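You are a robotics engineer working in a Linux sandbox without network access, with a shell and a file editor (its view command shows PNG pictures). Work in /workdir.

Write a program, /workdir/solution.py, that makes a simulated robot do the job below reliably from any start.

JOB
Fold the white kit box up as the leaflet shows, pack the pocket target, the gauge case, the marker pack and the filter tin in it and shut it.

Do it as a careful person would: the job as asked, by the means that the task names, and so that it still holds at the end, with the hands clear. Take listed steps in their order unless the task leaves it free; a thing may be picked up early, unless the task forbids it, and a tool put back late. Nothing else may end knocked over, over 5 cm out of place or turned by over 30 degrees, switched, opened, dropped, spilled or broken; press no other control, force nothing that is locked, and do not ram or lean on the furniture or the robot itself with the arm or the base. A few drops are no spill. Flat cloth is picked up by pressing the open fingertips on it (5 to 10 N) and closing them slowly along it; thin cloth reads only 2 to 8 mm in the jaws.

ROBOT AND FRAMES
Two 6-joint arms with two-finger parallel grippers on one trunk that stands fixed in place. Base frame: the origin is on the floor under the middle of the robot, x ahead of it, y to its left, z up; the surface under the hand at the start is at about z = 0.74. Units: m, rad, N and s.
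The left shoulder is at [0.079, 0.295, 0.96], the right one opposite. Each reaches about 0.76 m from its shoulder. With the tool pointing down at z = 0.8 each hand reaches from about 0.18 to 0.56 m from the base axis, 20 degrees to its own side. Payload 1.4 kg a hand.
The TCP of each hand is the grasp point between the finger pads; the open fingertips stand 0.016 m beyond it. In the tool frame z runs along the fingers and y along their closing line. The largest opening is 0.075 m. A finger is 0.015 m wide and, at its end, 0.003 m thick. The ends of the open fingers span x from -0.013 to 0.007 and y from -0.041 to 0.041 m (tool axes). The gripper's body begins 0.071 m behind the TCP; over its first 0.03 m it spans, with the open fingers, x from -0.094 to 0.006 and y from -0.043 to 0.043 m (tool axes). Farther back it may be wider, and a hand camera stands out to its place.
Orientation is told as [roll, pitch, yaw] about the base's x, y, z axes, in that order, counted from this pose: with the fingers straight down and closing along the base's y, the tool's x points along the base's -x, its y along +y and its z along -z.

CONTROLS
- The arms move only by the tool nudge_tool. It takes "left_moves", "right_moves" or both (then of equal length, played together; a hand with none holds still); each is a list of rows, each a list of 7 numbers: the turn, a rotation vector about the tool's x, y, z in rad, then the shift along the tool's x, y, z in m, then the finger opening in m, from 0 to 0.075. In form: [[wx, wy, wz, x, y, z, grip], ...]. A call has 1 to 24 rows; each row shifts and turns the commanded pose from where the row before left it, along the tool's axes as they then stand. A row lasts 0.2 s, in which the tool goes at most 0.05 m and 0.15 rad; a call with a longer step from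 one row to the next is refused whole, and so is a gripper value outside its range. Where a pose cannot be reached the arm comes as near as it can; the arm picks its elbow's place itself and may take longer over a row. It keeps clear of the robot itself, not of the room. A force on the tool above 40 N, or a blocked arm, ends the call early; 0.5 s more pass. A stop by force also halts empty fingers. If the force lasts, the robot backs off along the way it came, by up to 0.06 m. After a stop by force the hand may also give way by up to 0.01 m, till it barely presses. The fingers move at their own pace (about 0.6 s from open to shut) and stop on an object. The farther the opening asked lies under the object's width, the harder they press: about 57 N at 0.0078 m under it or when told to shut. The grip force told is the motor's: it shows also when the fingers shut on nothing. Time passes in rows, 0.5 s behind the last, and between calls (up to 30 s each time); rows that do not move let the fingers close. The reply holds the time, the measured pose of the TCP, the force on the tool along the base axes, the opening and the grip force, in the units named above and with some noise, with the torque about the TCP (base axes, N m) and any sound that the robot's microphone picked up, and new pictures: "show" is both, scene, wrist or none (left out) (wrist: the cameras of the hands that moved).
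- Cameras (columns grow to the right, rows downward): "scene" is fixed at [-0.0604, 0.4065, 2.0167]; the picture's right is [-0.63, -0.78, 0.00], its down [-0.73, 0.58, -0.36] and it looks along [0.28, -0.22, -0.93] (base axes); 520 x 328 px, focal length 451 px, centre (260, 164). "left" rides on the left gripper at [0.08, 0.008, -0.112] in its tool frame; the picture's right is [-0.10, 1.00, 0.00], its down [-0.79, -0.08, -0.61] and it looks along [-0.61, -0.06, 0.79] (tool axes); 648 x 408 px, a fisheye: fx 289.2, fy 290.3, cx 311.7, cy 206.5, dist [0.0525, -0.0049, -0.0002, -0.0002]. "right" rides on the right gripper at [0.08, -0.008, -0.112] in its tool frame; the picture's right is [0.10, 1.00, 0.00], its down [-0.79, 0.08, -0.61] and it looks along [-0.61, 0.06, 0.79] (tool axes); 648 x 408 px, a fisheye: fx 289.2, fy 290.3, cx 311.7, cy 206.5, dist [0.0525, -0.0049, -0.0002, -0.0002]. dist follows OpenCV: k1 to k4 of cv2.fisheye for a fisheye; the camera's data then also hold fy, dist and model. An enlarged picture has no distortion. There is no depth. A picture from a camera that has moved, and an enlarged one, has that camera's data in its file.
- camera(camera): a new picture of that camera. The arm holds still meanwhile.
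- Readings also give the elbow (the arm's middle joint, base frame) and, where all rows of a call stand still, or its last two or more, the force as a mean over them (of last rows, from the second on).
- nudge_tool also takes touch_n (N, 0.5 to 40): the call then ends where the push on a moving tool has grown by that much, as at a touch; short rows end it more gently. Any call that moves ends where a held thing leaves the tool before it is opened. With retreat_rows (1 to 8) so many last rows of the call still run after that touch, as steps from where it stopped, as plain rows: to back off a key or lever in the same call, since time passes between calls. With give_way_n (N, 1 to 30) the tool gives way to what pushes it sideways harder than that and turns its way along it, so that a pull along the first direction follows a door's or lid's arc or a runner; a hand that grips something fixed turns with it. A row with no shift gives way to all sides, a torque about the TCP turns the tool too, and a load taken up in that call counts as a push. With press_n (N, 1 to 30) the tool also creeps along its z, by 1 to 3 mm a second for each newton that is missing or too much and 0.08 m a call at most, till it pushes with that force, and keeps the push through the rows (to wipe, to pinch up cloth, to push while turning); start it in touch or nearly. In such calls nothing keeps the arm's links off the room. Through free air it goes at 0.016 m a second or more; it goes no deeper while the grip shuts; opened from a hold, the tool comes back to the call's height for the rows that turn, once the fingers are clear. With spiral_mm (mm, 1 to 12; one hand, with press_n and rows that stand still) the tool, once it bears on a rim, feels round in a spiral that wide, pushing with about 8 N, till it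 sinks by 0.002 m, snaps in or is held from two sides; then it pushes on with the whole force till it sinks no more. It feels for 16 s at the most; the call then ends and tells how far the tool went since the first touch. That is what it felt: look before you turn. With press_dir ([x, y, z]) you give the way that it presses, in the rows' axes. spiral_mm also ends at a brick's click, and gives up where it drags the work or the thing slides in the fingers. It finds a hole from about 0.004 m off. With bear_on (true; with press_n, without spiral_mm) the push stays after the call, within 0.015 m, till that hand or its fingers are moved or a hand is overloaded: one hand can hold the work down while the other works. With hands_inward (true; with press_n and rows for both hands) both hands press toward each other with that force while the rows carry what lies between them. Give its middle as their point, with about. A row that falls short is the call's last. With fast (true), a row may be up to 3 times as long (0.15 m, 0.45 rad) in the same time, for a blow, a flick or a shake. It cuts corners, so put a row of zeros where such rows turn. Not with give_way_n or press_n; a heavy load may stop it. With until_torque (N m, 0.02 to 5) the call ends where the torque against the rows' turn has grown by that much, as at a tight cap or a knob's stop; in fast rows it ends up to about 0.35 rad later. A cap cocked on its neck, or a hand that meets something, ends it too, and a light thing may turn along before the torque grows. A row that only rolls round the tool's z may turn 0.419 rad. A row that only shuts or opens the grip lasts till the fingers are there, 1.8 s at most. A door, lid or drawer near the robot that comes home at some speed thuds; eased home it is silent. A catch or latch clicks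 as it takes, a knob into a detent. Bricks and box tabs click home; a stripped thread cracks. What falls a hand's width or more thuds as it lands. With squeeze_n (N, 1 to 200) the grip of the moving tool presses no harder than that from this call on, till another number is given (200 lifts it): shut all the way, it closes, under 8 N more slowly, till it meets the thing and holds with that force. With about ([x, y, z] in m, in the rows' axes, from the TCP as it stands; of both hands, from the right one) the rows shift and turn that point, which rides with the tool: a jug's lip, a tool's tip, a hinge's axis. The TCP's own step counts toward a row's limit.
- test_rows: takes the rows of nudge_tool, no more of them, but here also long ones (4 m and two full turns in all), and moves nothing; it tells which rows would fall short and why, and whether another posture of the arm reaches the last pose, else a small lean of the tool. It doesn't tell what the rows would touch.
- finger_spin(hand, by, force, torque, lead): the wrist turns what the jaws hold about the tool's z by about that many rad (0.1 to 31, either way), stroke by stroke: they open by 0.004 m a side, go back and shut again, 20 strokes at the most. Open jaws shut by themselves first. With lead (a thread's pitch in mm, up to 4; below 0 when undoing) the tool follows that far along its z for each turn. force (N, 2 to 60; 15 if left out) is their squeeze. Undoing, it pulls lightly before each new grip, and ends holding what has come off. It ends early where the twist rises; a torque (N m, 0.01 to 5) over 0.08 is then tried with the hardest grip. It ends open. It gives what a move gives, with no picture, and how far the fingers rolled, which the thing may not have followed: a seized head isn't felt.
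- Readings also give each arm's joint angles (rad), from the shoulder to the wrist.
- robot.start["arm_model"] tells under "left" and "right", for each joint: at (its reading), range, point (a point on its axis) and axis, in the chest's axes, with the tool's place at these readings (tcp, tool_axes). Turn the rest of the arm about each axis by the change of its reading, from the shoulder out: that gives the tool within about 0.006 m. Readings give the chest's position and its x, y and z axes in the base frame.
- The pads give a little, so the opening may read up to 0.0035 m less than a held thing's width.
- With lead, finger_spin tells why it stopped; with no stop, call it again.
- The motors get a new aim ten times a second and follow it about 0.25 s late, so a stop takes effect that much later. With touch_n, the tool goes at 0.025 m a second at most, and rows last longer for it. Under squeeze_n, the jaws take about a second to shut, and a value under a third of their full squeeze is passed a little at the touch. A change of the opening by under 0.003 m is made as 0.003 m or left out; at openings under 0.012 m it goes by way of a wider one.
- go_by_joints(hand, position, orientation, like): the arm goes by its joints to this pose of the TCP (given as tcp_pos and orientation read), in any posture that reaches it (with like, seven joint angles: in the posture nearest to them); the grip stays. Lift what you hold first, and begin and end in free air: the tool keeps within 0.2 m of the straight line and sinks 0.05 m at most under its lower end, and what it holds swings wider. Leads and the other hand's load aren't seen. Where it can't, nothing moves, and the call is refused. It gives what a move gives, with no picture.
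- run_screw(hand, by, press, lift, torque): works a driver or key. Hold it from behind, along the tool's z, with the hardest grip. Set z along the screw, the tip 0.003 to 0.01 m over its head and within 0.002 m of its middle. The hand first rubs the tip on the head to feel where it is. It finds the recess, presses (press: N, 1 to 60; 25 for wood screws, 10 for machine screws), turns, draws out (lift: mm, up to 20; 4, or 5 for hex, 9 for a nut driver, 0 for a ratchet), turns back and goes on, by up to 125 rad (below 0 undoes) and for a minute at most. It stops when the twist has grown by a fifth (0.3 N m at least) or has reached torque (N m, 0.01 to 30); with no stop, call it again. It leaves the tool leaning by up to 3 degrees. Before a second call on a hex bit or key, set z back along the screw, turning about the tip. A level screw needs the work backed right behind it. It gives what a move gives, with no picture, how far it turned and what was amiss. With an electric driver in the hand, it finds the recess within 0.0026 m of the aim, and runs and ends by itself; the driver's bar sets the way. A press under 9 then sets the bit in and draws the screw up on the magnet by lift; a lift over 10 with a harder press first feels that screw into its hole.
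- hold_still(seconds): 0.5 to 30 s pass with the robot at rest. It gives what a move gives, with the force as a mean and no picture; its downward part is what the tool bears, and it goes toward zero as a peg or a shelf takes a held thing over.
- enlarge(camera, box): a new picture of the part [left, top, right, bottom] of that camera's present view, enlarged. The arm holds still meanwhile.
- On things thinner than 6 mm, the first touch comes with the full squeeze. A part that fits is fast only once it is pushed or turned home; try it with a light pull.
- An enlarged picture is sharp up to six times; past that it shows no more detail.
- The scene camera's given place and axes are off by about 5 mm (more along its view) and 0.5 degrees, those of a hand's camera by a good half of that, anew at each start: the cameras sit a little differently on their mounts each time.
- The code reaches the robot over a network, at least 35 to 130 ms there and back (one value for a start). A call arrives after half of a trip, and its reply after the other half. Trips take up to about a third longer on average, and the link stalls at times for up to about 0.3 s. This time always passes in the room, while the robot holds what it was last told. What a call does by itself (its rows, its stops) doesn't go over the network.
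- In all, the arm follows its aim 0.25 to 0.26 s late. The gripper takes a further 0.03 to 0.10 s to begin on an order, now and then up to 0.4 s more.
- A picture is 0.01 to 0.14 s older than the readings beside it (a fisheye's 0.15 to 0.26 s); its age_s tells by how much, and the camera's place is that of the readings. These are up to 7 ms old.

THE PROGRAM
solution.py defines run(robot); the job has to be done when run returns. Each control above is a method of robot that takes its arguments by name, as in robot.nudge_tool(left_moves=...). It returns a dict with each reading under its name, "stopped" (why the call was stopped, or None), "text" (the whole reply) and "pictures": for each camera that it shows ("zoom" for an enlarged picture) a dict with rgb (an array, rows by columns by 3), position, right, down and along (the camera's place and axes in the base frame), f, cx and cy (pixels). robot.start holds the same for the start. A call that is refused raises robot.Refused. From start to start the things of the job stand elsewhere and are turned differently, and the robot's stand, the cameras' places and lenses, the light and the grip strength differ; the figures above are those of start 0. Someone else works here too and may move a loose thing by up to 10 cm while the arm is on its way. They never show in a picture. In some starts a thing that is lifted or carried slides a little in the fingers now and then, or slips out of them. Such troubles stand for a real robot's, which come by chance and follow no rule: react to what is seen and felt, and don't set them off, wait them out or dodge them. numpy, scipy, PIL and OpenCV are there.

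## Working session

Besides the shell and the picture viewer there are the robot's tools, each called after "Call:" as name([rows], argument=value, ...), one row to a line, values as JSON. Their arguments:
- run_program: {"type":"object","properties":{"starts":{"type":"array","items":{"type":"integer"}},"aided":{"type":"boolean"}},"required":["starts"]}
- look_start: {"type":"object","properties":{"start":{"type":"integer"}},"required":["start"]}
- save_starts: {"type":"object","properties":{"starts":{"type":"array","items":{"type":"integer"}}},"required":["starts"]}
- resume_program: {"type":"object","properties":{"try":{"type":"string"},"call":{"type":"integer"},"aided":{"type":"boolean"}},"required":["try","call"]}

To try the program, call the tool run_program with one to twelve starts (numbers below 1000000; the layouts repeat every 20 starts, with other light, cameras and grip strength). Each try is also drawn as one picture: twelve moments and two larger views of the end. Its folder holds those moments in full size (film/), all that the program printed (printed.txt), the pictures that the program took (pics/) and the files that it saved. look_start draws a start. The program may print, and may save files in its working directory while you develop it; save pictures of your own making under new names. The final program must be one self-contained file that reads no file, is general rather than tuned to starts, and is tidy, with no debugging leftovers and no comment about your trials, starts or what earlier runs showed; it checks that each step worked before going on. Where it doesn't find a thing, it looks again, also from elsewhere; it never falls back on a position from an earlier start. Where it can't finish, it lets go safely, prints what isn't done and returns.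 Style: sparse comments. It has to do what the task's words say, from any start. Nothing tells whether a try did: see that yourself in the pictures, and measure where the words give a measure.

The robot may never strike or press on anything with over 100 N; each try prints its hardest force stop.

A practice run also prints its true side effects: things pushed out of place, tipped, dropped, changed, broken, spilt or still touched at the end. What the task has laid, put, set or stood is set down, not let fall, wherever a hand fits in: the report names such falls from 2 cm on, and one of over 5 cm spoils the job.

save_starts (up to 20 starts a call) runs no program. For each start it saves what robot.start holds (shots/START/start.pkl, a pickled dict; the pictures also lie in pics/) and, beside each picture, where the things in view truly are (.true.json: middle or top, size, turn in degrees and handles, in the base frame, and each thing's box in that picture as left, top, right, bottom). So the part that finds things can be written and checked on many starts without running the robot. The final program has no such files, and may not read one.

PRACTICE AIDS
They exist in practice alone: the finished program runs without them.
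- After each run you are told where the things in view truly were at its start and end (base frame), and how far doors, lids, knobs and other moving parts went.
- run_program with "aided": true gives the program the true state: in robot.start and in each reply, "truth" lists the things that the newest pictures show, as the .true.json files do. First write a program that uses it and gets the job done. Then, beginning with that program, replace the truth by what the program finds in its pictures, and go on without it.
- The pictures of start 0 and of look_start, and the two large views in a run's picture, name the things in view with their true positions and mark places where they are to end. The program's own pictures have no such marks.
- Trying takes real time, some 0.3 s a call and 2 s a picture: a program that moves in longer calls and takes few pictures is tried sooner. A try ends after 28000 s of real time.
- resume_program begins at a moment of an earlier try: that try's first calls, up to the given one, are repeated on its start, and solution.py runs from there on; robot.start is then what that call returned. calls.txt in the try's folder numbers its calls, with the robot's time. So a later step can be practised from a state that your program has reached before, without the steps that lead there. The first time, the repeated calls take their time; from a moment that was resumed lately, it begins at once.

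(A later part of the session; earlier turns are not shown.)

```bash
cd /workdir/src; cat c_arm.py
```

```text
# ---------------------------------------------------------------- the arms

JOINTS = [0, 1, 3, 4, 5, 6]
TIP = np.array([0, 0, 0.0143])
OPEN = 0.075
STAND_FRONT = 0.184
STIFFNESS = np.array([80.0, 80, 80, 10, 10, 10])
LINK_MASS = np.array([1.4, 1.0, 0.45, 0.4, 0.65])
USUAL_LOAD = np.array([7.5, 4.5, 0.6, 0])
NO_PUSH = np.zeros(6)
# Spread of an arm's errors: joint zeros, sag, backlash, camera shift and turn, stand tilt and shift.
ERROR_SPREAD = np.r_[[0.05] * 6, 0.004, 0.006, 0.012, 0.02, 0.003, [0.003] * 3, [0.006] * 3,
                     0.012, 0.012, 0.015, 0.015, 0.008]


def wrench(force, torque=(0, 0, 0)):
    return np.r_[force, torque]


def read_pose(reply, hand):
    R = Rotation.from_euler('xyz', reply[hand + '_orientation']).as_matrix() @ DOWN
    return np.array(reply[hand + '_tcp_pos'], float), R


class Chain:
    """An arm's nominal kinematics."""

    def __init__(self, start, hand):
        model = start['arm_model'][hand]
        C, origin = np.array(start['chest axes'], float).T, np.array(start['chest position'], float)
        self.zero = np.array(model['at'])[JOINTS]
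        self.low, self.high = np.array(model['range'])[JOINTS].T
        self.points = np.array(model['point'])[JOINTS] @ C.T + origin
        self.axes = np.array([unit(a) for a in np.array(model['axis'])[JOINTS] @ C.T])
        self.p = C @ np.array(model['tcp']) + origin
        self.R = Rotation.from_matrix(C @ np.array(model['tool_axes']).T).as_matrix()
        self.generators = [(skew(a), skew(a) @ skew(a)) for a in self.axes]

    def forward(self, q):
        """The TCP's pose, and a point and the direction of each joint's axis."""
        R, t, points, axes = np.eye(3), np.zeros(3), [], []
        for point, axis, (K, KK), d in zip(self.points, self.axes, self.generators, q - self.zero):
            points.append(R @ point + t)
            axes.append(R @ axis)
            Q = np.eye(3) + np.sin(d) * K + (1 - np.cos(d)) * KK
            t, R = t + R @ (point - Q @ point), R @ Q
        return R @ self.p + t, R @ self.R, np.array(points), np.array(axes)

    def inverse(self, p, R, q, beyond=0.0):
        for _ in range(40):
            at, axes_now, points, axes = self.forward(q)
            miss = np.r_[p - at, 0.2 * rotvec(R @ axes_now.T)]
            if miss @ miss < 1e-9:
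                break
            J = np.vstack([np.cross(axes, at - points).T, 0.2 * axes.T])
            d = J.T @ np.linalg.solve(J @ J.T + 1e-4 * np.eye(6), miss)
            q = np.clip(q + d * min(1, 0.4 / np.abs(d).max()), self.low - beyond, self.high + beyond)
        return q, norm(miss)


class Arm:
    """One soft arm: its readings, its command, and a model of where its fingertips truly are."""

    def __init__(self, start, name):
        self.name, self.chain = name, Chain(start, name)
        self.base = self.chain.points[0]
        self.errors = np.zeros(len(ERROR_SPREAD))
        self.q, self.backlash = np.array(start[name + '_joint angles'])[JOINTS], 0.0
        self.read(start)
        self.rebase()
        self.command, self.grip, self.adrift = read_pose(start, name), self.opening, False
        (p, R), (eye, axes) = self.command, camera_pose(start['pictures'][name])
        self.mount = R.T @ (eye - p), R.T @ axes

    def read(self, reply):
        if self.name + '_tcp_pos' in reply:
            guess = np.array(reply[self.name + '_joint angles'])[JOINTS]
            q = self.chain.inverse(*read_pose(reply, self.name), guess)[0]
            self.backlash = float(np.clip(self.backlash + (q[0] - self.q[0]) / 0.01, -1, 1))
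            self.q, self.opening = q, reply[self.name + '_opening']
            self.squeeze = reply[self.name + '_grasp_force']

    def rebase(self):
        self.goal, self.asked, self.lead, self.push = self.q, self.q, np.zeros(6), NO_PUSH

    def load(self, q):
        """Gravity's torque on the second to fifth joint."""
        p, R, points, axes = self.chain.forward(q)
        centres = np.vstack([(points[1:5] + points[2:6]) / 2, p + R @ [-0.044, 0, -0.1]])
        moments = np.cumsum((centres * LINK_MASS[:, None])[::-1], 0)[::-1]
        moments -= np.cumsum(LINK_MASS[::-1])[::-1, None] * points[1:]
        return -9.81 * (axes[1:5, 0] * moments[:4, 1] - axes[1:5, 1] * moments[:4, 0])

    def state(self, q=None):
        return (self.q, self.load(self.q), self.backlash) if q is None else (q, self.load(q), 0.0)

    def joint_errors(self, state, errors):
        _, load, backlash = state
        return errors[:6] + np.r_[errors[10] * backlash, errors[6:10] * (load - USUAL_LOAD), 0]

    def true_pose(self, state, errors):
        p, R = self.chain.forward(state[0] + self.joint_errors(state, errors))[:2]
        K = skew([errors[17], errors[18], 0])
        Q = np.eye(3) + K + K @ K / 2
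        return self.base + Q @ (p - self.base) + errors[19:22], Q @ R

    def camera(self, state, errors):
        p, R = self.true_pose(state, errors)
        return p + R @ (self.mount[0] + errors[11:14]), R @ matrix(errors[14:17]) @ self.mount[1]

    def tip(self):
        """Where the middle of the fingertips is."""
        p, R = self.true_pose(self.state(), self.errors)
        return p + R @ TIP, R

    def aim(self):
        """Where it was last sent."""
        p, R = self.true_pose(self.state(self.goal), self.errors)
        return p + R @ TIP, R

    def solve(self, tip, R, q):
        """Joint readings near q at which the fingertips truly have this pose, and how far that falls short."""
        Q = matrix([-self.errors[17], -self.errors[18], 0])
        p = self.base + Q @ (tip - R @ TIP - self.base - self.errors[19:22])
        offset = self.joint_errors(self.state(q), self.errors)
        true, miss = self.chain.inverse(p, Q @ R, q + offset, beyond=0.3)
        q = true - self.joint_errors(self.state(true - offset), self.errors)
        over = np.maximum(0, np.maximum(self.chain.low + 0.03 - q, q - self.chain.high + 0.03)).sum()
        return q, miss + 0.2 * (over + max(0, 0.42 - q[2]))

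    def posture(self, tip, R):
        bearing = np.radians(self.bearing(tip))
        roll = np.radians(wrap(np.degrees(np.arctan2(-R[1, 0] - R[0, 1], R[1, 1] - R[0, 0]) - bearing)))
        roll = np.clip(roll if self.name == 'left' else -roll, -2, 2)
        return self.solve(tip, R, np.array([bearing * self.chain.axes[0, 2], 0.6, 1.7, 0.7, 1.57, roll]))

    def bearing(self, p):
        return np.degrees(np.arctan2(p[1] - self.base[1], p[0] - self.base[0]))

    def reaches(self, pose):
        p, R, *more = pose
        body, down = p - R[:, 2] * 0.1, -more[1][2] if len(more) > 1 else 0
        clear = body[0] - 0.043 * abs(R[0, 1]) - down * MM > STAND_FRONT or body[2] > 0.95
        return clear and self.posture(p, R)[1] < 0.0005

    def most(self, pose, low, high):
        """The largest value up to `high` at which pose(value) is in reach."""
        return next((v for v in np.arange(high, low, -3.0) if self.reaches(pose(v))), low)

    def facing(self, p, lean=0.0, spin=0.0, sway=0.0):
        """Tool axes at p, leaning back toward this arm's own stand."""
        return (about(UP, self.bearing(p)) @ about([0, 1, 0], -lean) @ about([1, 0, 0], sway)
                @ about(UP, spin) @ DOWN)

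    def upright(self, p, lean=0.0, spin=0.0):
        """The steepest such tool that reaches p with room to spare."""
        spare = p + 0.03 * (unit((p - self.base) * [1, 1, 0]) + UP)
        for lean in np.arange(lean, 56, 5.0):
            if self.reaches((spare, self.facing(p, lean, spin))):
                return self.facing(p, lean, spin)
        raise Fault(f'the {self.name} hand cannot reach {np.round(p, 3)}')

    def plan(self, waypoints, step=0.02, turn=0.1, grip=None, rest=0):
        """Rows (joints, grip, push) along straight lines through waypoints (tip, axes[, grip[, push]])."""
        (p0, R0), g0, F0 = self.aim(), self.grip if grip is None else grip, self.push
        q, rows = self.goal, []
        for p, R, *more in waypoints:
            g, F = more[0] if more else g0, np.r_[more[1], NO_PUSH][:6] if len(more) > 1 else NO_PUSH
            w = rotvec(R @ R0.T)
            n = int(max(norm(p - p0) / step, norm(w) / turn, norm((F - F0)[:3]) / 5) - 1e-6) + 1
            for f in np.arange(1, n + 1) / n:
                q, miss = self.solve(p0 + f * (p - p0), matrix(f * w) @ R0, q)
                if miss > 0.002:
                    raise Fault(f'the {self.name} hand cannot reach {np.round(p, 3)}')
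                rows.append((q, g0 + f * (g - g0), F0 + f * (F - F0)))
            p0, R0, g0, F0 = p, R, g, F
        return rows + rows[-1:] * rest

    def friction(self, q):
        """How far each joint trails its command."""
        load = np.abs(self.load(q))
        return np.array([0.0039, 0.0031 + 0.00138 * load[0], 0.0031 + 0.00125 * load[1], 0.0105, 0.009, 0.0075])

    def orders(self, rows):
        """What to ask of the joints so that they keep to the rows despite their friction and give."""
        orders, before, lead = [], self.goal, self.lead
        for q, grip, push in rows:
            lead, before = np.clip(lead + (q - before) / 0.0007, -1, 1), q
            p, R, points, axes = self.chain.forward(q)
            give = (np.cross(axes, p + R @ TIP - points) @ push[:3] + axes @ push[3:]) / STIFFNESS
            give *= min(1, 0.1 / max(norm(give @ np.cross(axes, p - points)), 1e-9))
            asked = np.clip(q + lead * self.friction(q) + give, self.chain.low + 0.005, self.chain.high - 0.005)
            orders.append((asked, q, lead, push, grip))
        return orders

    def moves(self, orders):
        """The rows of nudge_tool for these orders, and the commanded pose that they end in."""
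        (p0, R0), moves = self.command, []
        for asked, *_, grip in orders:
            p, R = self.chain.forward(asked)[:2]
            w, d = rotvec(R0.T @ R), R0.T @ (p - p0)
            k = min(1, 0.148 / max(norm(w), 1e-9), 0.049 / max(norm(d), 1e-9))
            p0, R0 = p0 + R0 @ d * k, R0 @ matrix(w * k)
            moves.append([float(v) for v in (*w * k, *d * k, np.clip(grip, 0, OPEN))])
        return moves, (p0, R0)


def calibrate(arm, shots, pose, fixed):
    """Fit an arm's errors, and unless fixed the blank's pose, to camera poses seen on the flat blank."""
    def misses(x):
        at = pose if fixed else x[-3:]
        R, origin = about(UP, at[2]), np.r_[at[:2], TABLE]
        out = [x[:-3], (x[-3:] - pose) * fixed]
        for state, eye, axes, weight in shots:
            p, Q = arm.camera(state, x[:-3] * ERROR_SPREAD)
            out.append(weight @ np.r_[R.T @ (p - origin) - eye, rotvec(R.T @ Q @ axes.T)])
        return np.concatenate(out)

    scale = np.r_[np.ones(len(ERROR_SPREAD)), 0.02, 0.02, 3]
    x = least_squares(misses, np.r_[arm.errors / ERROR_SPREAD, pose], x_scale=scale,
                      loss='soft_l1', f_scale=2, max_nfev=15).x
    arm.errors = x[:-3] * ERROR_SPREAD
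    return x[-3:]


class Motion:
    """Moves the fingertips along planned lines."""

    def __init__(self, robot):
        self.robot, self.reply, self.heard = robot, robot.start, ''
        self.left, self.right = self.arms = Arm(robot.start, 'left'), Arm(robot.start, 'right')

    def call(self, control, **arguments):
        try:
            self.reply = getattr(self.robot, control)(**arguments)
        except self.robot.Refused as refusal:
            raise Fault(str(refusal))
        self.heard += str(self.reply.get('heard') or '')
        for arm in self.arms:
            arm.read(self.reply)
        return self.reply

    def play(self, plans, loose=False, show=None, **options):
        """Run planned rows; with loose, go on where the fingers lose their hold."""
        n, i = max(map(len, plans.values())), 0
        orders = {arm: arm.orders(rows + rows[-1:] * (n - len(rows))) for arm, rows in plans.items()}
        while i < n:
            for arm in self.arms:
                if arm not in orders and arm.adrift and arm.push.any():  # a stop drops the other hand's push
                    orders[arm] = [(arm.asked, arm.goal, arm.lead, arm.push, arm.grip)] * n
            sent = {arm: arm.moves(orders[arm][i:i + 24]) for arm in orders}
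            pictures = {'show': show} if show and i + 24 >= n else {}
            reply = self.call('nudge_tool', **{arm.name + '_moves': sent[arm][0] for arm in sent},
                              **options, **pictures)
            trouble = reply['stopped'] or next((t for t in reply['text'].split('\n') if 'out of reach' in t), None)
            for arm in sent:
                arm.command = sent[arm][1]
                arm.asked, arm.goal, arm.lead, arm.push, arm.grip = orders[arm][i:i + 24][-1]
            for arm in self.arms:
                if reply['stopped'] or trouble and arm in plans:
                    arm.command, arm.adrift = read_pose(reply, arm.name), True
                if trouble and arm in plans:
                    arm.rebase()
            if not trouble:
                i += 24
            elif loose and 'left the tool' in trouble:
                row = re.search(r'row (\d+)', trouble)
                i += max(1, int(row[1]) - 1) if row else 24
            else:
                raise Fault(trouble)

    def line(self, arm, waypoints, step=0.02, turn=0.1, grip=None, rest=0, **options):
        self.play({arm: arm.plan(waypoints, step, turn, grip, rest)}, **options)

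    def swing(self, arm, tip, R, grip=None, rest=0, **options):
        """Go by the joints through free air. Rows only add up, so work starts from an absolute command."""
        if arm.adrift or 'show' not in options:
            p, Q = arm.command
            self.call('go_by_joints', hand=arm.name, position=p.tolist(),
                      orientation=Rotation.from_matrix(Q @ DOWN).as_euler('xyz').tolist())
            arm.adrift = False
        q0, (q1, miss) = arm.goal, arm.posture(tip, R)
        if miss > 0.002:
            raise Fault(f'the {arm.name} hand cannot reach {np.round(tip, 3)}')
        path = [arm.chain.forward(q0 + f * (q1 - q0)) for f in np.linspace(0, 1, 9)]
        n = 1 + int(8 * max(max(norm(a[0] - b[0]) / 0.04, norm(rotvec(a[1] @ b[1].T)) / 0.135)
                            for a, b in zip(path, path[1:])))
        rows = [(q0 + f * (q1 - q0), arm.grip if grip is None else grip, NO_PUSH) for f in np.arange(1, n + 1) / n]
        self.play({arm: rows + rows[-1:] * rest}, **options)

    def set_grip(self, arm, grip, rest=2, **options):
        self.line(arm, [(*arm.aim(), grip, arm.push)], grip=grip, rest=rest, **options)

    def rise(self, arm, height=0.11):
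        """Ease off and draw back along the fingers."""
        p, R = arm.tip()[0], arm.aim()[1]
        if arm.push.any():
            self.line(arm, [(p, R, arm.grip, UP * min(0, arm.push[2]) / 2)], loose=True)
        top = p + UP * 0.012 - R[:, 2] / max(0.5, -R[2, 2]) * max(0, TABLE + height - p[2])
        ways = [(top + d * unit((arm.base - p) * [1, 1, 0]), R) for d in (0, 0.03, -0.03, 0.06, 0.1)]
        self.line(arm, [(p + UP * 0.012, R), next(filter(arm.reaches, ways), ways[0])], step=0.03, loose=True)

    def press(self, arm, p, R, force):
        """Stand the shut fingertips on a point and keep pressing."""
        self.swing(arm, p + UP * 0.09, R, grip=0)
        p = p + UP * 0.006 * norm(R[:2, 2])
        self.line(arm, [(p + UP * 0.004, R), (p, R, 0, -UP * 3), (p, R, 0, -UP * force)], step=0.015)

    def wait(self, seconds):
        self.call('hold_still', seconds=seconds)
```

```bash
cd /workdir/src; cat d_fold.py
```

```text
# ---------------------------------------------------------------- single folds

class Folder(Motion):
    """The left hand's ways of bending a crease. Card springs back by nearly half, so they overbend."""

    box = None

    def lever_poses(self, box, name, edge, side):
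        c, first = box.crease(name, edge), max(0.0, box[name])
        inset = min(0.02, 0.068 - c.width)
        pivot = c.point - c.out * inset + UP * HALF
        depth = (c.edge(first) - pivot) @ c.way(90 - np.degrees(2 * HALF / (c.width + inset)))

        def pose(deg, gap=0.0, down=0.0, inward=0.0, above=0.0):
            span = c.edge(deg) - pivot
            tilt = np.degrees(np.arctan2(span @ UP, span @ c.out) - np.arcsin(depth / norm(span)))
            width = np.sqrt(span @ span - depth ** 2)
            middle = pivot + c.way(tilt) * (width + max(0, gap)) / 2 + UP * above
            force = -UP * down - c.out * inward
            torque = (np.cross(pivot - middle, force) * min(1, 0.8 + (deg - first) / 15)
                      + c.axis * 0.3 * min(1, (deg - first) / 19))
            return middle, tool(-c.way(tilt + 90), side), np.clip(width + gap, 0, OPEN), wrench(force, torque)

        return pose, first, self.left.most(lambda deg: pose(deg + 6), 18, 48)

    def lever(self, name, edge, side):
        """Stand one fingertip inside a crease, clamp the other on the flat panel's edge and tip the hand over."""
        arm, (pose, first, last) = self.left, self.lever_poses(self.box, name, edge, side)
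        self.swing(arm, *pose(first, above=0.07)[:2], grip=pose(first, 0.006)[2])
        self.line(arm, [pose(first, 0.006, above=0.004)], rest=1, squeeze_n=19)
        self.line(arm, [pose(first, 0.006, 2)] * 2 + [pose(first, 0.006, 26), pose(first, 0.006, 26, 6)], rest=1)
        p, R, _, push = pose(first, 0, 26, 6)
        self.line(arm, [(p, R, 0, push)], grip=0, rest=4)
        self.line(arm, [pose(deg, -1, 26, 6) for deg in np.linspace(first, last, 7)[1:]], turn=0.14, loose=True)
        (p, R), grip = arm.tip(), arm.opening + 0.01
        p = p + R[:, 1] * np.sign(R[2, 1]) * 0.005
        self.line(arm, [(p, R, grip, -UP * 8), (p, R, grip, -UP * 2)], grip=grip, squeeze_n=200, loose=True)
        self.line(arm, [(p - R[:, 2] * 0.02 + UP * 0.01, R), (p + UP * 0.07, tool(-UP, side))], step=0.03)

    def take(self, name, edge, side, depth=0.014):
        """Close the fingers over a half-raised panel, rising with it; gives the pinch's distance from the crease."""
        arm, c, first = self.left, self.box.crease(name, edge), min(80, self.box[name])

        def pose(deg, hand, gap, down=3.0, out=0.0, above=0.0):
            start = min(depth, ((c.edge(first) - c.point) @ UP - 0.0035 * cos(hand)) / sin(hand))
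            bite = start + (depth - start) * min(1, (deg - first) / 30)
            width = (bite * sin(hand - deg) + 0.003) / cos(hand - deg)
            grip = np.clip(width + gap, 0, OPEN)
            p = c.edge(deg) - c.way(hand) * (bite - above) + c.out * out - c.way(hand - 90) * max(grip, width) / 2
            torque = c.axis * 0.3 * min(1, (deg - first) / max(20, first))
            return p, tool(-c.way(hand), side), grip, wrench(-UP * down, torque)

        held = 90 - min(arm.most(lambda lean: pose(first, 88 - lean, 0.02, 5, 0.008, above), 0, np.clip(55 - first, 0, 25))
                        for above in (0, 0.05))
        p, R, grip, _ = pose(first, held, 0.02, 0, 0.008, 0.05)
        self.swing(arm, p, R, grip=grip)
        self.line(arm, [pose(first, held, 0.02, 0, 0.008, 0.002)], rest=1, squeeze_n=200)
        self.line(arm, [pose(first, held, 0.01, 2, 0.003), pose(first, held, -0.003), pose(first + 3, held, -0.006)],
                  rest=3, loose=True)
        self.line(arm, [pose(deg, held, -0.007) for deg in np.linspace(first + 3, held, 9)[1:]]
                  + [pose(deg, deg, -0.004) for deg in np.linspace(held, 90, 4)[1:]], rest=2, loose=True)
        if arm.opening > 0.005:
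            self.let_go(arm)
            return None
        off = arm.tip()[0] - c.point
        self.box = self.box.moved(self.box.pose + c.out * (off @ c.out))
        return max(off @ UP, c.width - 0.017)

    def let_go(self, arm, grip=0.05):
        p, R = arm.aim()
        self.line(arm, [(p, R, grip)], grip=grip, rest=1, loose=True)
        self.line(arm, [(p + UP * 0.05, R)])

    def carry(self, path, torque=np.zeros(3)):
        """Take the pinched card through poses (x, y, yaw, lift)."""
        arm, box = self.left, self.box
        p, R = arm.aim()
        p, R, torque = (p - box.at(0, 0)) @ box.R, box.R.T @ R, torque @ box.R
        a, waypoints = np.r_[box.pose, 0.0], []
        for b in np.array(path):
            b[2] = a[2] + wrap(b[2] - a[2])
            for f in np.linspace(0, 1, int(abs(b[2] - a[2]) / 4) + 2)[1:]:
                x, y, yaw, lift = a + f * (b - a)
                Q = about(UP, yaw)
                waypoints.append((np.r_[x, y, TABLE + lift] + Q @ p, Q @ R, 0, wrench(UP * 0, Q @ torque)))
            a = b
        self.line(arm, waypoints, turn=0.11, rest=2)
        p, *more = waypoints[-1]
        self.line(arm, [(p + (p - arm.tip()[0]) * [1, 1, 0], *more)], rest=1)
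        self.line(arm, [(arm.tip()[0] * [1, 1, 0] + p * UP, *more)])
        self.box = box.moved(a[:3])

    def overfold(self, name, edge, side, r, last):
        """Turn the pinched panel over by the wrist."""
        arm, c = self.left, self.box.crease(name, edge)

        def pose(deg, torque=0.3):
            return c.point + c.way(deg) * r, tool(-c.way(deg), side), 0, wrench(-UP * 3, c.axis * torque)

        last = arm.most(lambda deg: pose(deg + 6), 90, last)
        self.line(arm, [pose(deg) for deg in np.linspace(90, last, 7)[1:]], step=0.006, rest=3)
        self.line(arm, [pose(deg, 0.3 * (deg - 80) / (last - 80)) for deg in np.linspace(last, 90, 5)[1:]], turn=0.13)
        self.let_go(arm)

    def flatten(self, name, edge, side, r, weight, seconds=0, last=152):
        """Turn the pinched panel over, then roll onto the outer fingertip and press it down."""
        arm, c = self.left, self.box.crease(name, edge)

        def pose(deg, hand, newtons=0.0, torque=0.0, gap=-0.01):
            width = (c.width - r) * sin(deg - hand) + 0.003 * cos(deg - hand)
            finger = -c.way(hand + 90) * width / 2
            force = newtons * (c.way(deg + 90) - c.way(deg) * np.interp(deg, (115, 150), (0.6, 0.4)))
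            return (c.point + r * c.way(deg) - HALF * c.way(deg + 90) - finger, tool(-c.way(hand), side),
                    max(0, width + gap), wrench(force, c.axis * torque + np.cross(finger, force)))

        turn = arm.most(lambda deg: pose(deg + 5, deg + 5), 100, 122)
        self.line(arm, [pose(90 + f * (turn - 90), 90 + f * (turn - 90), 8 * f, 0.3 * (1 - f))
                        for f in np.linspace(0, 1, 5)[1:]], step=0.006, rest=1)
        for part in np.split(np.linspace(0, 1, 9)[1:], 2):
            self.line(arm, [pose(turn + (last - turn) * min(1, f * 1.4), turn + (100 - turn) * f ** 1.5,
                                 9 + (weight - 9) * f * f, 0, -0.003 + 0.012 * f) for f in part],
                      step=0.005, rest=2, loose=True)
        if seconds:
            self.wait(seconds)
        self.line(arm, [pose(last - 10, 95, 8, 0, 0.01), pose(120, 95, 3, 0, 0.02), pose(95, 95, 0, 0, 0.03)],
                  step=0.008, loose=True)
        p, R = arm.aim()
        self.line(arm, [(p + UP * 0.04, R)])

    def crush(self, name, edge, side, last):
        """Set the shut fingertips on a standing panel's edge, draw it over and press it down."""
        arm, c, first, R = self.left, self.box.crease(name, edge), self.box[name], tool(-UP, side)

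        def pose(deg, down, above=0.0, share=1.0):
            p = (c.point + c.width * c.way(deg) + UP * (HALF * abs(cos(deg)) + above)
                 + c.out * MM * np.clip((deg - 90) / 60, 0, 1))
            torque = min(0.3, 0.005 * (deg - first)) * share
            inward = np.clip((torque + down * c.width * cos(deg)) / (c.width * sin(deg)), 0, 0.6 * down)
            return p, R, 0, -UP * down - c.out * inward

        self.swing(arm, *pose(first, 0, 0.04)[:2], grip=0)
        self.line(arm, [pose(first, 0, 0.004)], rest=1)
        self.line(arm, [pose(first, 2), pose(first + 3, 5)], rest=1)
        self.line(arm, [pose(deg, np.interp(deg, (90, 120, 140), (6, 8, 12)))
                        for deg in np.linspace(first + 3, 140, 9)[1:]], step=0.005, rest=2)
        for down in (20, 26, 30, 30, 30):
            deg = 180 - np.degrees(np.arcsin(np.clip(((arm.tip()[0] - c.point) @ UP - 0.0013) / c.width, 0, 1)))
            if deg > last:
                break
            self.line(arm, [pose(deg + 1, down)], step=0.005, rest=10)
        self.line(arm, [pose(deg, 12), pose(140, 7, 0, 0.7), pose(120, 5, 0, 0.4), pose(100, 3, 0, 0.1),
                        pose(92, 0, 0, 0)], step=0.006)
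        self.line(arm, [(arm.aim()[0] + UP * 0.04, R)])

    def swing_ear(self, name, last, seconds, depth=0.014):
        """Take an ear by its faces and swing it about its upright crease."""
        arm, box = self.left, self.box
        side, end = 1 if name[-1] == 'R' else -1, -1 if name[0] == 'f' else 1
        corner, first, wall = box.at(side * 91.5, end * 83.2, 1.5), box[name], box['side' + name[-1]]

        def turned(leaning, deg):
            return about(box.way(0, -side), leaning - 90) @ about(UP, side * end * deg)

        def pose(deg, leaning, grip=0.0, torque=0.0, above=0.001):
            Q, R = turned(leaning, deg), turned(stand, max(deg, least)) @ tool(-UP, box.way(0, -side * end))
            top = corner + Q @ (box.way(0, end) * 0.039 + UP * 0.0456)
            p = top + (R[:, 2] - Q @ UP / cos(leaning - stand)) * depth / 2 - R[:, 2] * above
            return p, R, grip, wrench(UP * 0, UP * side * end * torque)

        for least, stand in [(a, b) for a in (-90, -15, 0, 15, 30) for b in np.linspace(min(wall, 90), 90, 4)]:
            if arm.reaches(pose(first, wall, above=0.06)) and arm.reaches(pose(first, wall)):
                break
        grip = 0.045 if first < 60 else 0.025
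        self.swing(arm, *pose(first, wall, above=0.06)[:2], grip=grip)
        self.line(arm, [pose(first, wall, grip, above=0)], rest=1)
        held = max(first, least) + 5
        self.line(arm, [pose(first, wall, 0.025, above=0), pose(held + 10, wall, 0.02, above=0),
                        pose(held + 3, (wall + stand) / 2, 0.008, above=0), pose(held, stand)],
                  step=0.008, rest=2, loose=True)
        self.line(arm, [pose(deg, stand, 0, 0.08 * np.sign(last - held)) for deg in np.linspace(held, last, 16)[1:]],
                  turn=0.14, rest=3)
        self.wait(seconds)
        self.line(arm, [pose(deg, stand) for deg in np.linspace(last, 88, 6)[1:]], turn=0.14)
        self.let_go(arm, 0.03)

    def raise_front(self, X, r):
        """Pull the front wall up by the pinched inner wall."""
        box = self.box

        def pose(front, total, inward, down, torque):
            p, R = box.bent(front=front, top=(total - front) / 2, inner=(total - front) / 2).on('inner', X, -139 - r / MM)
            return p, tool(R[:, 1], box.way(1, 0)), 0, wrench(box.way(0, inward, -down), box.way(-torque, 0))

        for stage in ((0, 100, 5, 2, 0.35), (15, 115, 7, 2, 0.35), (35, 132, 7, 2, 0.3), (60, 145, 6, 2, 0.1)):
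            self.line(self.left, [pose(*stage)], step=0.006)
        self.line(self.left, [pose(88, 146, 6, 2, 0)], step=0.006, rest=8)
        self.line(self.left, [pose(70, 125, 3, 1, 0), pose(50, 95, 0, 0, 0)], step=0.008)
        self.let_go(self.left)

    def roll_in(self, X=55):
        """Push the inner wall over and down with one fingertip, then clamp the double wall."""
        arm, box = self.left, self.box
        front, roll = box['front'], box['roll']

        def pose(front, total, tilt, grip, inward, down, gap=0.0):
            top = np.interp(total, (50, 130, 180), (0, 15, 90))
            p, _ = box.bent(front=front, top=top, inner=total - top).on('inner', X, -179.5, -3.5 - gap)
            finger, force = box.way(0, cos(tilt), sin(tilt)) * grip / 2, box.way(0, inward, -down)
            return (p - finger, tool(box.way(0, sin(tilt), -cos(tilt)), box.way(1, 0)), grip,
                    wrench(force, np.cross(finger, force)))

        p, R, grip, _ = pose(front, roll, 20, 0.05, 0, 0, 10)
        self.swing(arm, p + UP * 0.04, R, grip=grip)
        self.line(arm, [(p, R)], rest=1)
        for f, total, *rest in ((front + 8, roll + 8, 20, 0.05, 1.5, 1), (70, roll + 12, 20, 0.05, 2, 3),
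                                (86, roll + 22, 20, 0.05, 1, 6), (88, 90, 15, 0.05, -1, 9), (88, 110, 10, 0.05, -2.5, 11),
                                (88, 130, 5, 0.045, -4, 11), (88, 145, 0, 0.04, -5, 9)):
            front, roll = max(front, f), max(roll, min(total, 145))
            self.line(arm, [pose(front, roll, *rest)], step=0.006, rest=1)
        for grip, Z, down in ((0.03, 26, 8), (0.022, 25, 6), (0.014, 24, 6), (0, 23, 6)):
            self.line(arm, [(box.at(X, -83.2, Z), tool(-UP, box.way(1, 0)), grip, -UP * down)],
                      step=0.003, rest=3, loose=True)

    def seat_tabs(self, X=58):
        """With the fingers round the double wall, lean the hand on its top till the tabs click."""
        arm, box = self.left, self.box

        def pose(lean, down, grip, Z=17):
            return (box.at(X, -83.2, Z), tool(box.way(sin(lean), 0, -cos(lean)), box.way(1, 0)), grip,
                    wrench(-UP * down, np.cross(box.way(-0.13, 0), -UP * down)))

        self.heard = ''
        self.line(arm, [pose(0, 0, 0.012), pose(21, 0, 0.012)], step=0.004, rest=2, loose=True)
        for down, grip in ((10, 0.012), (20, 0.012), (25, 0.012), (29, 0.012), (29, 0.009), (32, 0.009), (32, 0.013)):
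            self.line(arm, [pose(22, down, grip)], step=0.004, rest=2, loose=True)
            if self.heard.count('click') > 1:
                break
        self.line(arm, [pose(22, 0, 0.012), pose(10, 0, 0.03), pose(0, 0, 0.04), pose(0, 0, 0.04, 80)], loose=True)

    def lift_lid(self, last=96):
        """Pinch the lid's flap and swing lid and back wall up about the back crease."""
        arm, box = self.left, self.box

        def pose(back, flap, grip=0.0, torque=0.0, pull=0.0, above=0.0):
            p, R = box.bent(back=back, lid=0, flap=flap).on('flap', 0, 321.7 + above)
            force = box.way(0, -sin(back), cos(back)) * torque / 0.21 + box.way(0, cos(back), sin(back)) * pull
            return p, about(R[:, 2], 32) @ tool(-R[:, 1], box.way(-1, 0)), grip, force

        first, flap = box['back'], np.clip(box['flap'], 45, 80)
        self.swing(arm, *pose(first, flap, above=55)[:2], grip=0.035)
        self.line(arm, [pose(first, flap, 0.035), pose(first, flap + 5, 0.012)], rest=1)
        self.line(arm, [pose(first, flap + 5)], grip=0, rest=3)
        self.line(arm, [pose(deg, 80 - 55 * deg / last, 0, 0.2, 4) for deg in np.linspace(first, last, 13)], rest=1)
        self.wait(8)
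        self.line(arm, [pose(deg, 80 - 55 * deg / last) for deg in np.linspace(last, last * 0.55, 4)[1:]], rest=1)
        p, R = arm.aim()
        self.line(arm, [(p, R, 0.05)], grip=0.05, rest=1)
        self.line(arm, [(p - R[:, 2] * 0.04, R)])
```

```bash
cd /workdir/src; cat e_job.py
```

```text
# ---------------------------------------------------------------- the job

LEFT, NEAR = np.array([0.0, 1, 0]), np.array([-1.0, 0, 0])


class Job(Folder):

    def __init__(self, robot):
        super().__init__(robot)
        self.looked, self.taken_from, self.goods = None, None, {}

    def repeat(self, what, times, step, *arguments):
        """Call a step, which looks and acts, until it finds its work done."""
        for _ in range(times):
            try:
                if step(*arguments):
                    return
            except Fault as fault:
                self.recover(fault)
        raise Unfinished(what)

    def recover(self, fault):
        """Set down what is carried, let go and lift the hands."""
        if self.taken_from and self.right.opening > 0.03:
            with suppress(Fault):
                p, R = self.taken_from
                self.line(self.right, [(p + UP * 0.06, R), (p, R)], rest=1)
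        self.taken_from = None
        for arm in self.arms:
            for _ in range(3):
                try:
                    if arm.tip()[0][2] < TABLE + 0.1:
                        if arm.grip < arm.opening + 0.002 and not arm.push.any():
                            self.set_grip(arm, min(OPEN, arm.opening + 0.02), loose=True, squeeze_n=200)
                        self.rise(arm)
                    break
                except Fault:
                    continue

    def park(self, arm):
        if arm.tip()[0][2] < TABLE + 0.09 or arm.push.any():
            self.rise(arm)
        self.swing(arm, np.array([0.28, -0.25, 0.93] if arm is self.right else [0.3, 0.5, 0.97]), DOWN)

    def hold(self, X, Y, force):
        """Keep the card down with the right hand."""
        if not self.right.push.any():
            p = self.box.at(X, Y, 3)
            self.press(self.right, p, self.right.upright(p, 25), force)

    # -- looking

    def view(self, arm, tip=None, R=None, grip=OPEN):
        if tip is not None:
            self.swing(arm, tip, R, grip=grip, rest=1, show='wrist')
        state = arm.state()
        view = View(self.reply['pictures'][arm.name], *arm.camera(state, arm.errors))
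        view.arm, view.state = arm, state
        return view

    def views(self, arm, X, Y):
        height = max(0.15, self.box.rim()[0][:, 2].max() - TABLE + 0.05)
        views, target = [], self.box.at(X, Y) + UP * height
        for spin in (0, 75, -75):
            p = target - (spin == 0) * 0.04 * unit((target - arm.base) * [1, 1, 0])
            try:
                views.append(self.view(arm, p, arm.upright(p, 0, spin)))
            except Fault:
                if arm.adrift:
                    raise
        return views

    def look(self, arm, X, Y, *creases):
        """Measure the box and these creases from above a point of it, unless that has just been done."""
        if self.looked != (self.reply['time_s'], arm.name, X, Y):
            self.box = self.estimate(self.views(arm, X, Y), creases)
            self.looked = self.reply['time_s'], arm.name, X, Y
        return self.box

    def learn(self, view, shots, spans):
        """Add a view of the flat blank to an arm's calibration."""
        arm, box = view.arm, self.box
        fit = Fit([view], box, spans, 1e-5, {}, (0.02, 0.06))
        if fit.hit.sum() < max(80, 0.7 * fit.seen.sum()):
            return False
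        Q = np.kron(np.eye(2), box.R)
        covariance = Q.T @ fit.covariance[3:, 3:] @ Q + np.diag(np.repeat([0.0005, 0.0015], 3) ** 2)
        shots.append((view.state, (view.eye - box.at(0, 0)) @ box.R, box.R.T @ view.axes,
                      np.linalg.inv(np.linalg.cholesky(covariance))))
        self.box = box.moved(calibrate(arm, shots, box.pose, fixed=arm is self.right))
        return True

    def find(self, arm, places, seen):
        """Look down from these places till the flat blank shows; gives the arm's first calibration shots."""
        shots, known = [], self.box
        for x, y in places:
            p = np.array([x, y, 0.96])
            view = self.view(arm, p, arm.upright(p))
            seen.append(view)
            self.box = find_blank(view)[1]
            fit = Fit([view], self.box, (25, 15, 8, 4), 1e-5, {}, (0.02, 0.06))
            if fit.hit.sum() > max(150, 0.8 * fit.seen.sum()):
                if arm is self.right:
                    Q = known.R @ self.box.R.T
                    view.eye, view.axes = known.at(0, 0) + Q @ (view.eye - self.box.at(0, 0)), Q @ view.axes
                    self.box = known
                if self.learn(view, shots, (4, 3)):
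                    return shots
        raise Unfinished('the flat box is not to be seen')

    def calibrate(self, arm, shots, seen, centre):
        for k, (dx, dy, z, lean, sway, spin) in enumerate((
                (0, 0.03, 0.13, 0, 0, 0), (-0.06, 0.06, 0.06, 0, 0, -80), (0.06, 0.02, 0.06, 20, 0, -70),
                (-0.06, 0.1, 0.07, 0, 20, 80), (0.04, 0.11, 0.06, 15, -20, 70), (0, -0.06, 0.07, 30, 0, 0),
                (0.04, 0.12, 0.06, 10, 15, 0))):
            p = np.array([centre[0] + dx, centre[1] + dy, TABLE + z])
            R = arm.facing(p, lean, spin, sway)
            if arm.reaches((p, R)):
                seen.append(self.view(arm, p, R, OPEN * (k % 2 == 0)))
                self.learn(seen[-1], shots, (40, 25, 15, 8, 4, 3) if len(shots) < 3 else (15, 8, 4, 3))
        if len(shots) < 5:
            raise Unfinished('the flat box is not seen well enough')
        self.rise(arm, 0.15)

    def survey(self):
        """Find the blank, calibrate both arms on it and map the free part of the mat."""
        left, right, seen = self.left, self.right, []
        self.park(right)
        shots = self.find(left, ((0.34, 0.2), (0.42, 0.25), (0.3, 0.35), (0.38, 0.05)), seen)
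        x, y = self.box.pose[:2]
        self.calibrate(left, shots, seen, (np.clip(x, 0.36, 0.44), np.clip(y, 0.16, 0.3)))
        for p in np.array([(0.42, 0.3, 0.95), (0.4, 0.55, 0.95), (0.25, 0.5, 0.97)]):
            seen.append(self.view(left, p, left.upright(p, 10 * (p[0] > 0.3))))
        shots = self.find(right, ((0.36, -0.1), (0.42, 0), (0.3, -0.2)), seen)
        self.calibrate(right, shots, seen, (0.35, np.clip(y - 0.25, -0.08, -0.03)))
        seen.append(self.view(right, np.array([0.28, -0.25, 0.93]), DOWN))
        self.map_table(seen)
        self.spy(seen[-1], None)

    def map_table(self, views):
        free = self.box.cuts(self.box.at(0, 0, 5000), GROUND.reshape(-1, 3)).reshape(GROUND.shape[:2])
        mat = np.zeros_like(free)
        for view in views:
            view.eye, view.axes = view.arm.camera(view.state, view.arm.errors)
            mat |= view.shows(narrow(view.mat, 3), GROUND) & (np.linalg.norm(GROUND - view.eye, axis=-1) < 0.55)
        x, y = GROUND[:, 0, 0], GROUND[0, :, 1]
        self.table_edge = np.percentile(x[mat[:, (y > 0.3) & (y < 0.6)].argmax(0)], 20)
        free = narrow(widen(free | mat, 5), 5) | (x < self.table_edge + 0.02)[:, None]
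        self.room = distance_transform_edt(free) * CELL

    def crowding(self, box):
        """By how much the card comes too near to other things, or its base to the table's edge."""
        cells = (box.rim()[0][::4, :2] - GROUND[0, 0, :2]) / CELL
        room = map_coordinates(self.room, cells.T, order=1, mode='nearest').min()
        return max(0, 0.015 - room) + max(0, self.table_edge + 0.1 - box.pose[0])

    def spot(self, y, yaw):
        """The free place nearest to where the arms work best."""
        def cost(pose):
            return 2 * abs(pose[0] - 0.385) + pose[1] + 20 * self.crowding(self.box.moved(pose))
        return np.array(min(((x, y + dy, yaw) for x in np.arange(0.375, 0.44, 0.01)
                             for dy in np.arange(0, 0.13, 0.01)), key=cost))

    # -- sides and ears

    def grip_on(self, name):
        """Where on a side's edge the hand works best, its camera's side, and how far it can lever there."""
        best, s, flat = (None, None, 0), 1 if name == 'sideR' else -1, self.box.bent(**{name: 0})
        for Y in (-10, -55, 35):
            for side in (self.box.way(0, -1), self.box.way(0, 1)):
                edge = (s * 139, Y)
                pose, first, last = self.lever_poses(flat, name, edge, side)
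                ready = self.left.reaches(pose(first, 0.006, 26)) and self.left.reaches(pose(first, above=0.07))
                on_table = self.box.at(s * 80, Y)[0] > self.table_edge + 0.01
                if ready and on_table and min(last, 39) > best[2]:
                    best = edge, side, min(last, 39)
        return best

    def bring_near(self):
        """Push a far blank toward the robot by its far edge."""
        arm, box = self.left, self.look(self.left, 0, 0)
        if max(self.grip_on(name)[2] for name in ('sideL', 'sideR')) >= 33:
            return True
        R = tool(box.way(-sin(30), 0, -cos(30)), box.way(1, 0))
        p, way = box.at(-150, 60, 2), box.way(1, 0)
        self.swing(arm, p + (UP + way * 0.6) * 0.07, R, grip=OPEN)
        self.line(arm, [(p + UP * 0.004, R), (p, R, OPEN, -UP * 3)], step=0.015, rest=1)
        far = np.clip(box.pose[0] - 0.43, 0.03, 0.12)
        self.line(arm, [(p + way * far, R, OPEN, way * 2 - UP * 3)], step=0.008, rest=1)
        self.line(arm, [(p + way * (far - 0.005) + UP * 0.005, R)])
        self.box = box.moved(box.pose + way * (far - 0.008))
        self.rise(arm)

    def placed(self, distance, degrees):
        off = self.box.pose - self.work
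        return norm(off[:2]) < distance and abs(wrap(off[2])) < degrees

    def place(self, wall):
        """Carry the box to its working place by a standing side."""
        arm, box = self.left, self.look(self.left, 0, 0, wall)
        if self.placed(0.015, 5):
            return True
        c = box.crease(wall, (139 if wall == 'sideR' else -139, 45))
        p, R = c.point + c.way(box[wall]) * 0.0265, tool(-UP, box.way(0, 1))
        if not (arm.reaches((p, R)) and arm.reaches((p + UP * 0.06, R))):
            R = tool(-UP, box.way(0, -1))
        path = [(*pose, 0.005) for pose in (box.pose, *self.turn_path(), self.work)]
        self.swing(arm, p + UP * 0.06, R, grip=0.04)
        self.line(arm, [(p, R)], rest=1)
        self.set_grip(arm, 0, rest=3, squeeze_n=200)
        self.carry(path + [(*self.work, 0)])
        self.let_go(arm)

    def side(self, name):
        box = self.look(self.left, 0, 0, name, 'fear' + name[-1], 'bear' + name[-1])
        placed = self.placed(0.06, 12)
        if box[name] > 85:
            return True
        edge, side, _ = self.grip_on(name)
        other = 'sideL' if name == 'sideR' else 'sideR'
        if box[other] > 70 > box[name] and (edge is None or not self.placed(0.04, 10)):
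            self.place(other)
            return False
        if edge is None:
            raise Unfinished('a side is out of reach')
        if box[name] < 10:
            self.lever(name, edge, side)
        elif box[name] > 72 and placed:
            self.crush(name, edge, NEAR, 156)
        elif r := self.take(name, edge, side):
            if not self.placed(0.015, 5):
                self.carry([(*self.work, 0)], self.left.push[3:] * 0.7)
                side = self.box.R @ box.R.T @ side
            self.flatten(name, edge, side, r, 20, 8)

    def sides(self):
        self.repeat('the flat box is out of reach', 4, self.bring_near)
        self.work = self.spot(0.32, 180)
        for name in sorted(('sideL', 'sideR'), key=lambda name: -self.grip_on(name)[2]):
            self.repeat('a side does not stand', 12, self.side, name)
            self.repeat('the box does not stay in place', 4, self.place, name)

    def ear(self, name):
        self.hold(0, 316, 9)
        angle = self.look(self.left, 0, -40 if name[0] == 'f' else 20, name, 'side' + name[-1])[name]
        if 83 < angle < 100:
            return True
        self.swing_ear(name, *((68, 1) if angle > 90 else (155, 8) if angle < 60 else (162, 8)))

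    def ears(self):
        for name in ('fearL', 'fearR', 'bearR', 'bearL'):
            self.repeat('an ear does not stay in', 5, self.ear, name)

    # -- the front wall

    def front(self):
        self.hold(0, 316, 9)
        box, edge = self.look(self.left, 0, -90, 'front', 'top', 'inner'), (15, -187.1)
        if box['roll'] > 165 and box['front'] > 82:
            return True
        if box['front'] > 30:
            self.roll_in()
            self.seat_tabs()
        elif box['roll'] < 12:
            self.lever('roll', edge, box.way(1, 0))
        elif r := self.take('roll', edge, box.way(1, 0)):
            self.raise_front(edge[0], r)

    def front_wall(self):
        self.repeat('the tabs of the front wall are not in', 12, self.front)
        self.park(self.right)

    # -- the lid

    def turn_path(self):
        """Poses that turn the box about its middle, with the lid passing the robot's side."""
        if abs(wrap(self.box.pose[2] - self.work[2])) < 45:
            return []
        yaws = np.linspace(self.box.pose[2] % 360, 0, 9)

        def poses(x, y):
            return [(x + 0.118 * sin(yaw) - 0.04 * sin(yaw), y - 0.118 * cos(yaw), yaw) for yaw in yaws]

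        def cost(centre):
            crowding = max(self.crowding(self.box.moved(pose)) for pose in poses(*centre))
            return 2 * abs(centre[0] - 0.375) + centre[1] + 20 * crowding

        return poses(*min(((x, y) for x in np.arange(0.345, 0.43, 0.015) for y in np.arange(0.36, 0.5, 0.03)), key=cost))

    def turn_round(self):
        self.work = self.spot(0.07, 0)
        self.repeat('the box is not turned round', 4, self.place, 'sideR')

    def tuck(self, name, edge, side, low, high):
        """Crease a wing or the flap of the lid till it rests between two angles."""
        angle = self.look(self.left, 0, 240, name)[name]
        if low < angle < high:
            return True
        if angle < 10:
            self.lever(name, edge, side)
        elif r := self.take(name, edge, side):
            if name == 'flap':
                self.overfold(name, edge, side, r, 128)
            else:
                self.flatten(name, edge, side, r, 10, 8 * (angle > 70))

    def lid_creases(self):
        for name, X in (('wingR', 126.4), ('wingL', -126.4)):
            self.repeat('a wing does not stand', 10, self.tuck, name, (X, 230), self.box.way(0, 1), 88, 110)
        self.repeat('the flap does not stand', 10, self.tuck, 'flap', (0, 335.8), self.box.way(-1, 0), 55, 110)
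        self.repeat('the box does not stay in place', 4, self.place, 'sideR')

    def back(self):
        if self.look(self.left, 0, 200, 'back', 'lid', 'flap')['back'] > 28:
            return True
        self.hold(0, 0, 12)
        self.lift_lid()

    def back_wall(self):
        self.repeat('the back wall is not up', 4, self.back)
        self.park(self.right)
        self.park(self.left)

    # -- packing

    def spy(self, view, name):
        """Note the goods that a view shows; gives the named one if it is among them."""
        seen = {other: good for other in GOODS if (good := find_good(view, other)[1])}
        self.goods.update(seen)
        return seen.get(name)

    def seek(self, name):
        """Look for a good where it was last seen, then all over the right hand's part of the table."""
        arm, known = self.right, [self.goods[name].foot[:2]] if name in self.goods else []
        for xy in known + [(0.42, -0.22), self.box.pose[:2], (0.32, -0.1), (0.52, -0.15), (0.32, -0.36), (0.5, -0.36)]:
            p = np.r_[xy, TABLE + 0.15]
            if good := self.spy(self.view(arm, p, arm.upright(p, 10)), name):
                return good
        raise Unfinished(f'the {name} is not to be seen')

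    def packed(self, good):
        X, Y, Z = self.box.local(good.outline).T
        return np.abs(X).max() < 80 and np.abs(Y).max() < 86 and Z[0] < 10

    def gap(self, points, name=None):
        """How far these points are from the box's walls and from the goods but the named one."""
        X, Y, _ = self.box.local(points).T
        walls = np.abs(np.maximum(np.abs(X) - 91.5, np.maximum(-81 - Y, Y - 86.5))).min() * MM - 0.003
        return min([walls] + [good.gap(points) for good in self.goods.values() if good.name != name])

    def finger_room(self, good, turn):
        """The good's width across this turn from its own yaw, and the free space beside it there."""
        R, width = good.R @ about(UP, turn), good.size[0 if turn % 180 == 90 else 1]
        points = [good.foot + R @ [x, y * (width / 2 + 0.004), 0] for x in (-0.012, 0, 0.012) for y in (-1, 1)]
        return width, self.gap(np.array(points), good.name) + 0.004

    def free_place(self, name, turn):
        """The good laid in the box, as near to its own place as the others allow."""
        def laid(shift):
            return Good(name, self.box.at(*GOODS[name][1] + shift, 3), self.box.pose[2] - turn)

        def cost(shift):
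            good = laid(shift)
            tight = max(0, 0.006 - self.gap(good.outline, name)) + max(0, 0.012 - self.finger_room(good, turn)[1]) / 2
            return norm(shift) * MM + 30 * tight + (not self.packed(good))

        shifts = np.mgrid[-96:97:8, -64:65:8].reshape(2, -1).T
        return laid(np.zeros(2) if cost(np.zeros(2)) == 0 else min(shifts, key=cost))

    def plan_pick(self, good):
        """Fingertip poses at the good and at its place, the good's width and the opening to come with."""
        def merit(turn):
            width, room = self.finger_room(good, turn)
            return min(room, 0.012) - width / 4 + 0.002 * cos(good.yaw + turn - self.box.pose[2])

        for turn in sorted(range(0, 360, 30 if good.name == 'filter tin' else 90), key=merit, reverse=True):
            (width, room), place = self.finger_room(good, turn), self.free_place(good.name, turn)
            for lean in (20, 25, 30, 35, 10) if self.box.local(place.foot)[0] > -20 else (20, 25, 28, 10):
                poses = [(g.foot + UP * 0.0055, g.R @ about(UP, turn) @ about(LEFT, -lean) @ DOWN) for g in (good, place)]
                if all(self.right.reaches((p + UP * up, R)) for p, R in poses for up in (0, 0.08)):
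                    return *poses, width, min(OPEN, width + 2 * np.clip(room - 0.006, 0.003, 0.008))
        raise Unfinished(f'the {good.name} is out of reach')

    def reach_for(self, good):
        """Come down over a good by steps; gives the plan if the good is still there at the last look."""
        arm, plan = self.right, self.plan_pick(good)
        for height in (0.065, 0.028):
            (p, R), _, _, grip = plan
            if height > 0.05:
                self.swing(arm, p + UP * 0.08, R, grip=grip)
            self.line(arm, [(p + UP * height, R, grip)], rest=1, show='wrist', squeeze_n=200)
            before, good = good, self.spy(self.view(arm), good.name)
            if not good or norm(good.foot - before.foot) > 0.012:
                return None
            plan = self.plan_pick(good)
        return plan if norm(rotvec(plan[0][1] @ R.T)) < 0.3 else None

    def put(self, name):
        arm, good = self.right, self.seek(name)
        if self.packed(good):
            return True
        if not (plan := self.reach_for(good)):
            return self.rise(arm)
        (p, R), (q, Q), width, grip = plan
        self.line(arm, [(p + UP * 0.022, R, grip), (p, R)], step=0.008, rest=1)
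        self.set_grip(arm, 0, rest=5, squeeze_n=25)
        if abs(arm.opening - width + 0.001) > 0.005:
            raise Fault(f'the {name} is not in the fingers')
        self.taken_from = p, R
        self.line(arm, [(at * [1, 1, 0] + UP * (TABLE + 0.068), axes) for at, axes in plan[:2]], step=0.025, rest=1)
        self.line(arm, [(q + UP * 0.012, Q), (q, Q)], step=0.015, rest=2)
        self.taken_from, self.goods[name] = None, Good(name, q - UP * 0.0055, 0)
        self.set_grip(arm, arm.opening + 0.012, loose=True)
        self.line(arm, [(q + UP * 0.075, Q)], squeeze_n=200)

    def pack(self):
        self.look(self.right, 0, -20, 'back', 'lid')
        for name in GOODS:
            self.repeat(f'the {name} is not in the box', 8, self.put, name)

    # -- shutting

    def leaning(self, toward_lid, toward_robot):
        R = tool(self.box.way(0, -sin(toward_lid), -cos(toward_lid)), self.box.way(-1, 0))
        return about(R[:, 1] * np.sign(np.cross(R[:, 1], R[:, 2]) @ self.box.way(1, 0)), toward_robot) @ R

    def on_lid(self, deg, S=135, newtons=1.2, gap=0.0):
        """The left fingertip on the lid's outer face, S from its crease, with the lid at this slope."""
        back = min(deg, 90)
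        off = 27 * np.tan(np.radians(max(0, 67 - deg))) + np.interp(deg, (100, 150), (5, 3)) + gap
        p, R = self.box.bent(back=back, lid=deg - back).on('lid', 0, 134.7 + S, -off)
        return p, self.leaning(np.interp(deg, (100, 160), (35, 25)), 25), 0, R[:, 2] * newtons

    def lower_lid(self):
        left, right, box = self.left, self.right, self.box
        first = box['back'] + box['lid']
        self.press(right, box.at(-8, -3), self.leaning(-42, 10), 10)
        p, R, *_ = self.on_lid(first, gap=25)
        self.swing(left, p + box.way(0, 0.02, 0.03), R, grip=0)
        self.line(left, [self.on_lid(first, newtons=0, gap=15)], rest=1)
        self.line(left, [self.on_lid(deg) for deg in np.linspace(first, 120, 12)], rest=1)
        p, R = right.tip()[0], right.aim()[1]
        self.line(right, [(p, R, 0, -UP * 2), (box.at(0, -30, 45), R), (box.at(0, -60, 70), R), (box.at(0, -150, 85), R)])
        self.swing(right, box.at(0, -150, 86), self.leaning(-30, 15))
        self.line(left, [self.on_lid(deg, S, 160 / S) for deg, S in ((130, 130), (140, 120), (150, 110), (160, 110))],
                  step=0.01, rest=1)

    def tuck_flap(self):
        """Push the flap in past the front wall with the right fingertip while the left lowers the lid."""
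        left, right, box, R = self.left, self.right, self.box, self.leaning(-30, 15)
        self.line(right, [(box.at(0, -120, 86), R)], rest=1)
        lead, sink = np.zeros(3), 0.0
        for deg, down, Y, Z, inward, times in ((160, 1.5, -94, 82, 1, 1), (160, 2, -84, 78, 3, 1), (160, 2.5, -76, 75, 4.5, 1),
                                               (160, 2.5, -71, 74, 5, 5), (164, 2.5, -73, 63, 5, 3),
                                               (168, 2.5, -75, 53, 5, 3), (173, 5, -78, 53, 4, 1)):
            p, Q, _, force = self.on_lid(deg, 110, down)
            for _ in range(times):
                self.play({left: left.plan([(p + UP * sink, Q, 0, force - box.way(0, 0.35 * inward))], step=0.004, rest=1),
                           right: right.plan([(box.at(0, Y, Z) + lead, R, 0, box.way(0, inward))], step=0.006, rest=1)})
                miss = box.at(0, Y, Z) - right.tip()[0]
                lead, sink = lead + miss * [0.8, 0.8, 0.6], sink + 0.6 * (p - left.tip()[0])[2]
                if norm(miss) < 0.003:
                    break
        self.line(right, [(box.at(0, -82, 58), R), (box.at(0, -125, 75), R)])
        for deg, down in ((177, 5), (180, 7)):
            self.line(left, [self.on_lid(deg, 110, down)], step=0.004, rest=2)

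    def lid(self):
        box = self.look(self.right, 0, -20, 'back', 'lid', 'flap')
        if box['back'] + box['lid'] > 172:
            return True
        self.lower_lid()
        self.tuck_flap()
        self.rise(self.left)
        self.park(self.left)

    def shut(self):
        self.repeat('the lid is not shut', 2, self.lid)
        self.park(self.right)

    STEPS = (survey, sides, ears, front_wall, turn_round, lid_creases, back_wall, pack, shut)


def run(robot):
    job = Job(robot)
    try:
        for step in job.STEPS:
            step(job)
    except (Fault, Unfinished) as trouble:
        job.recover(trouble)
        print('Not done:', trouble)
```

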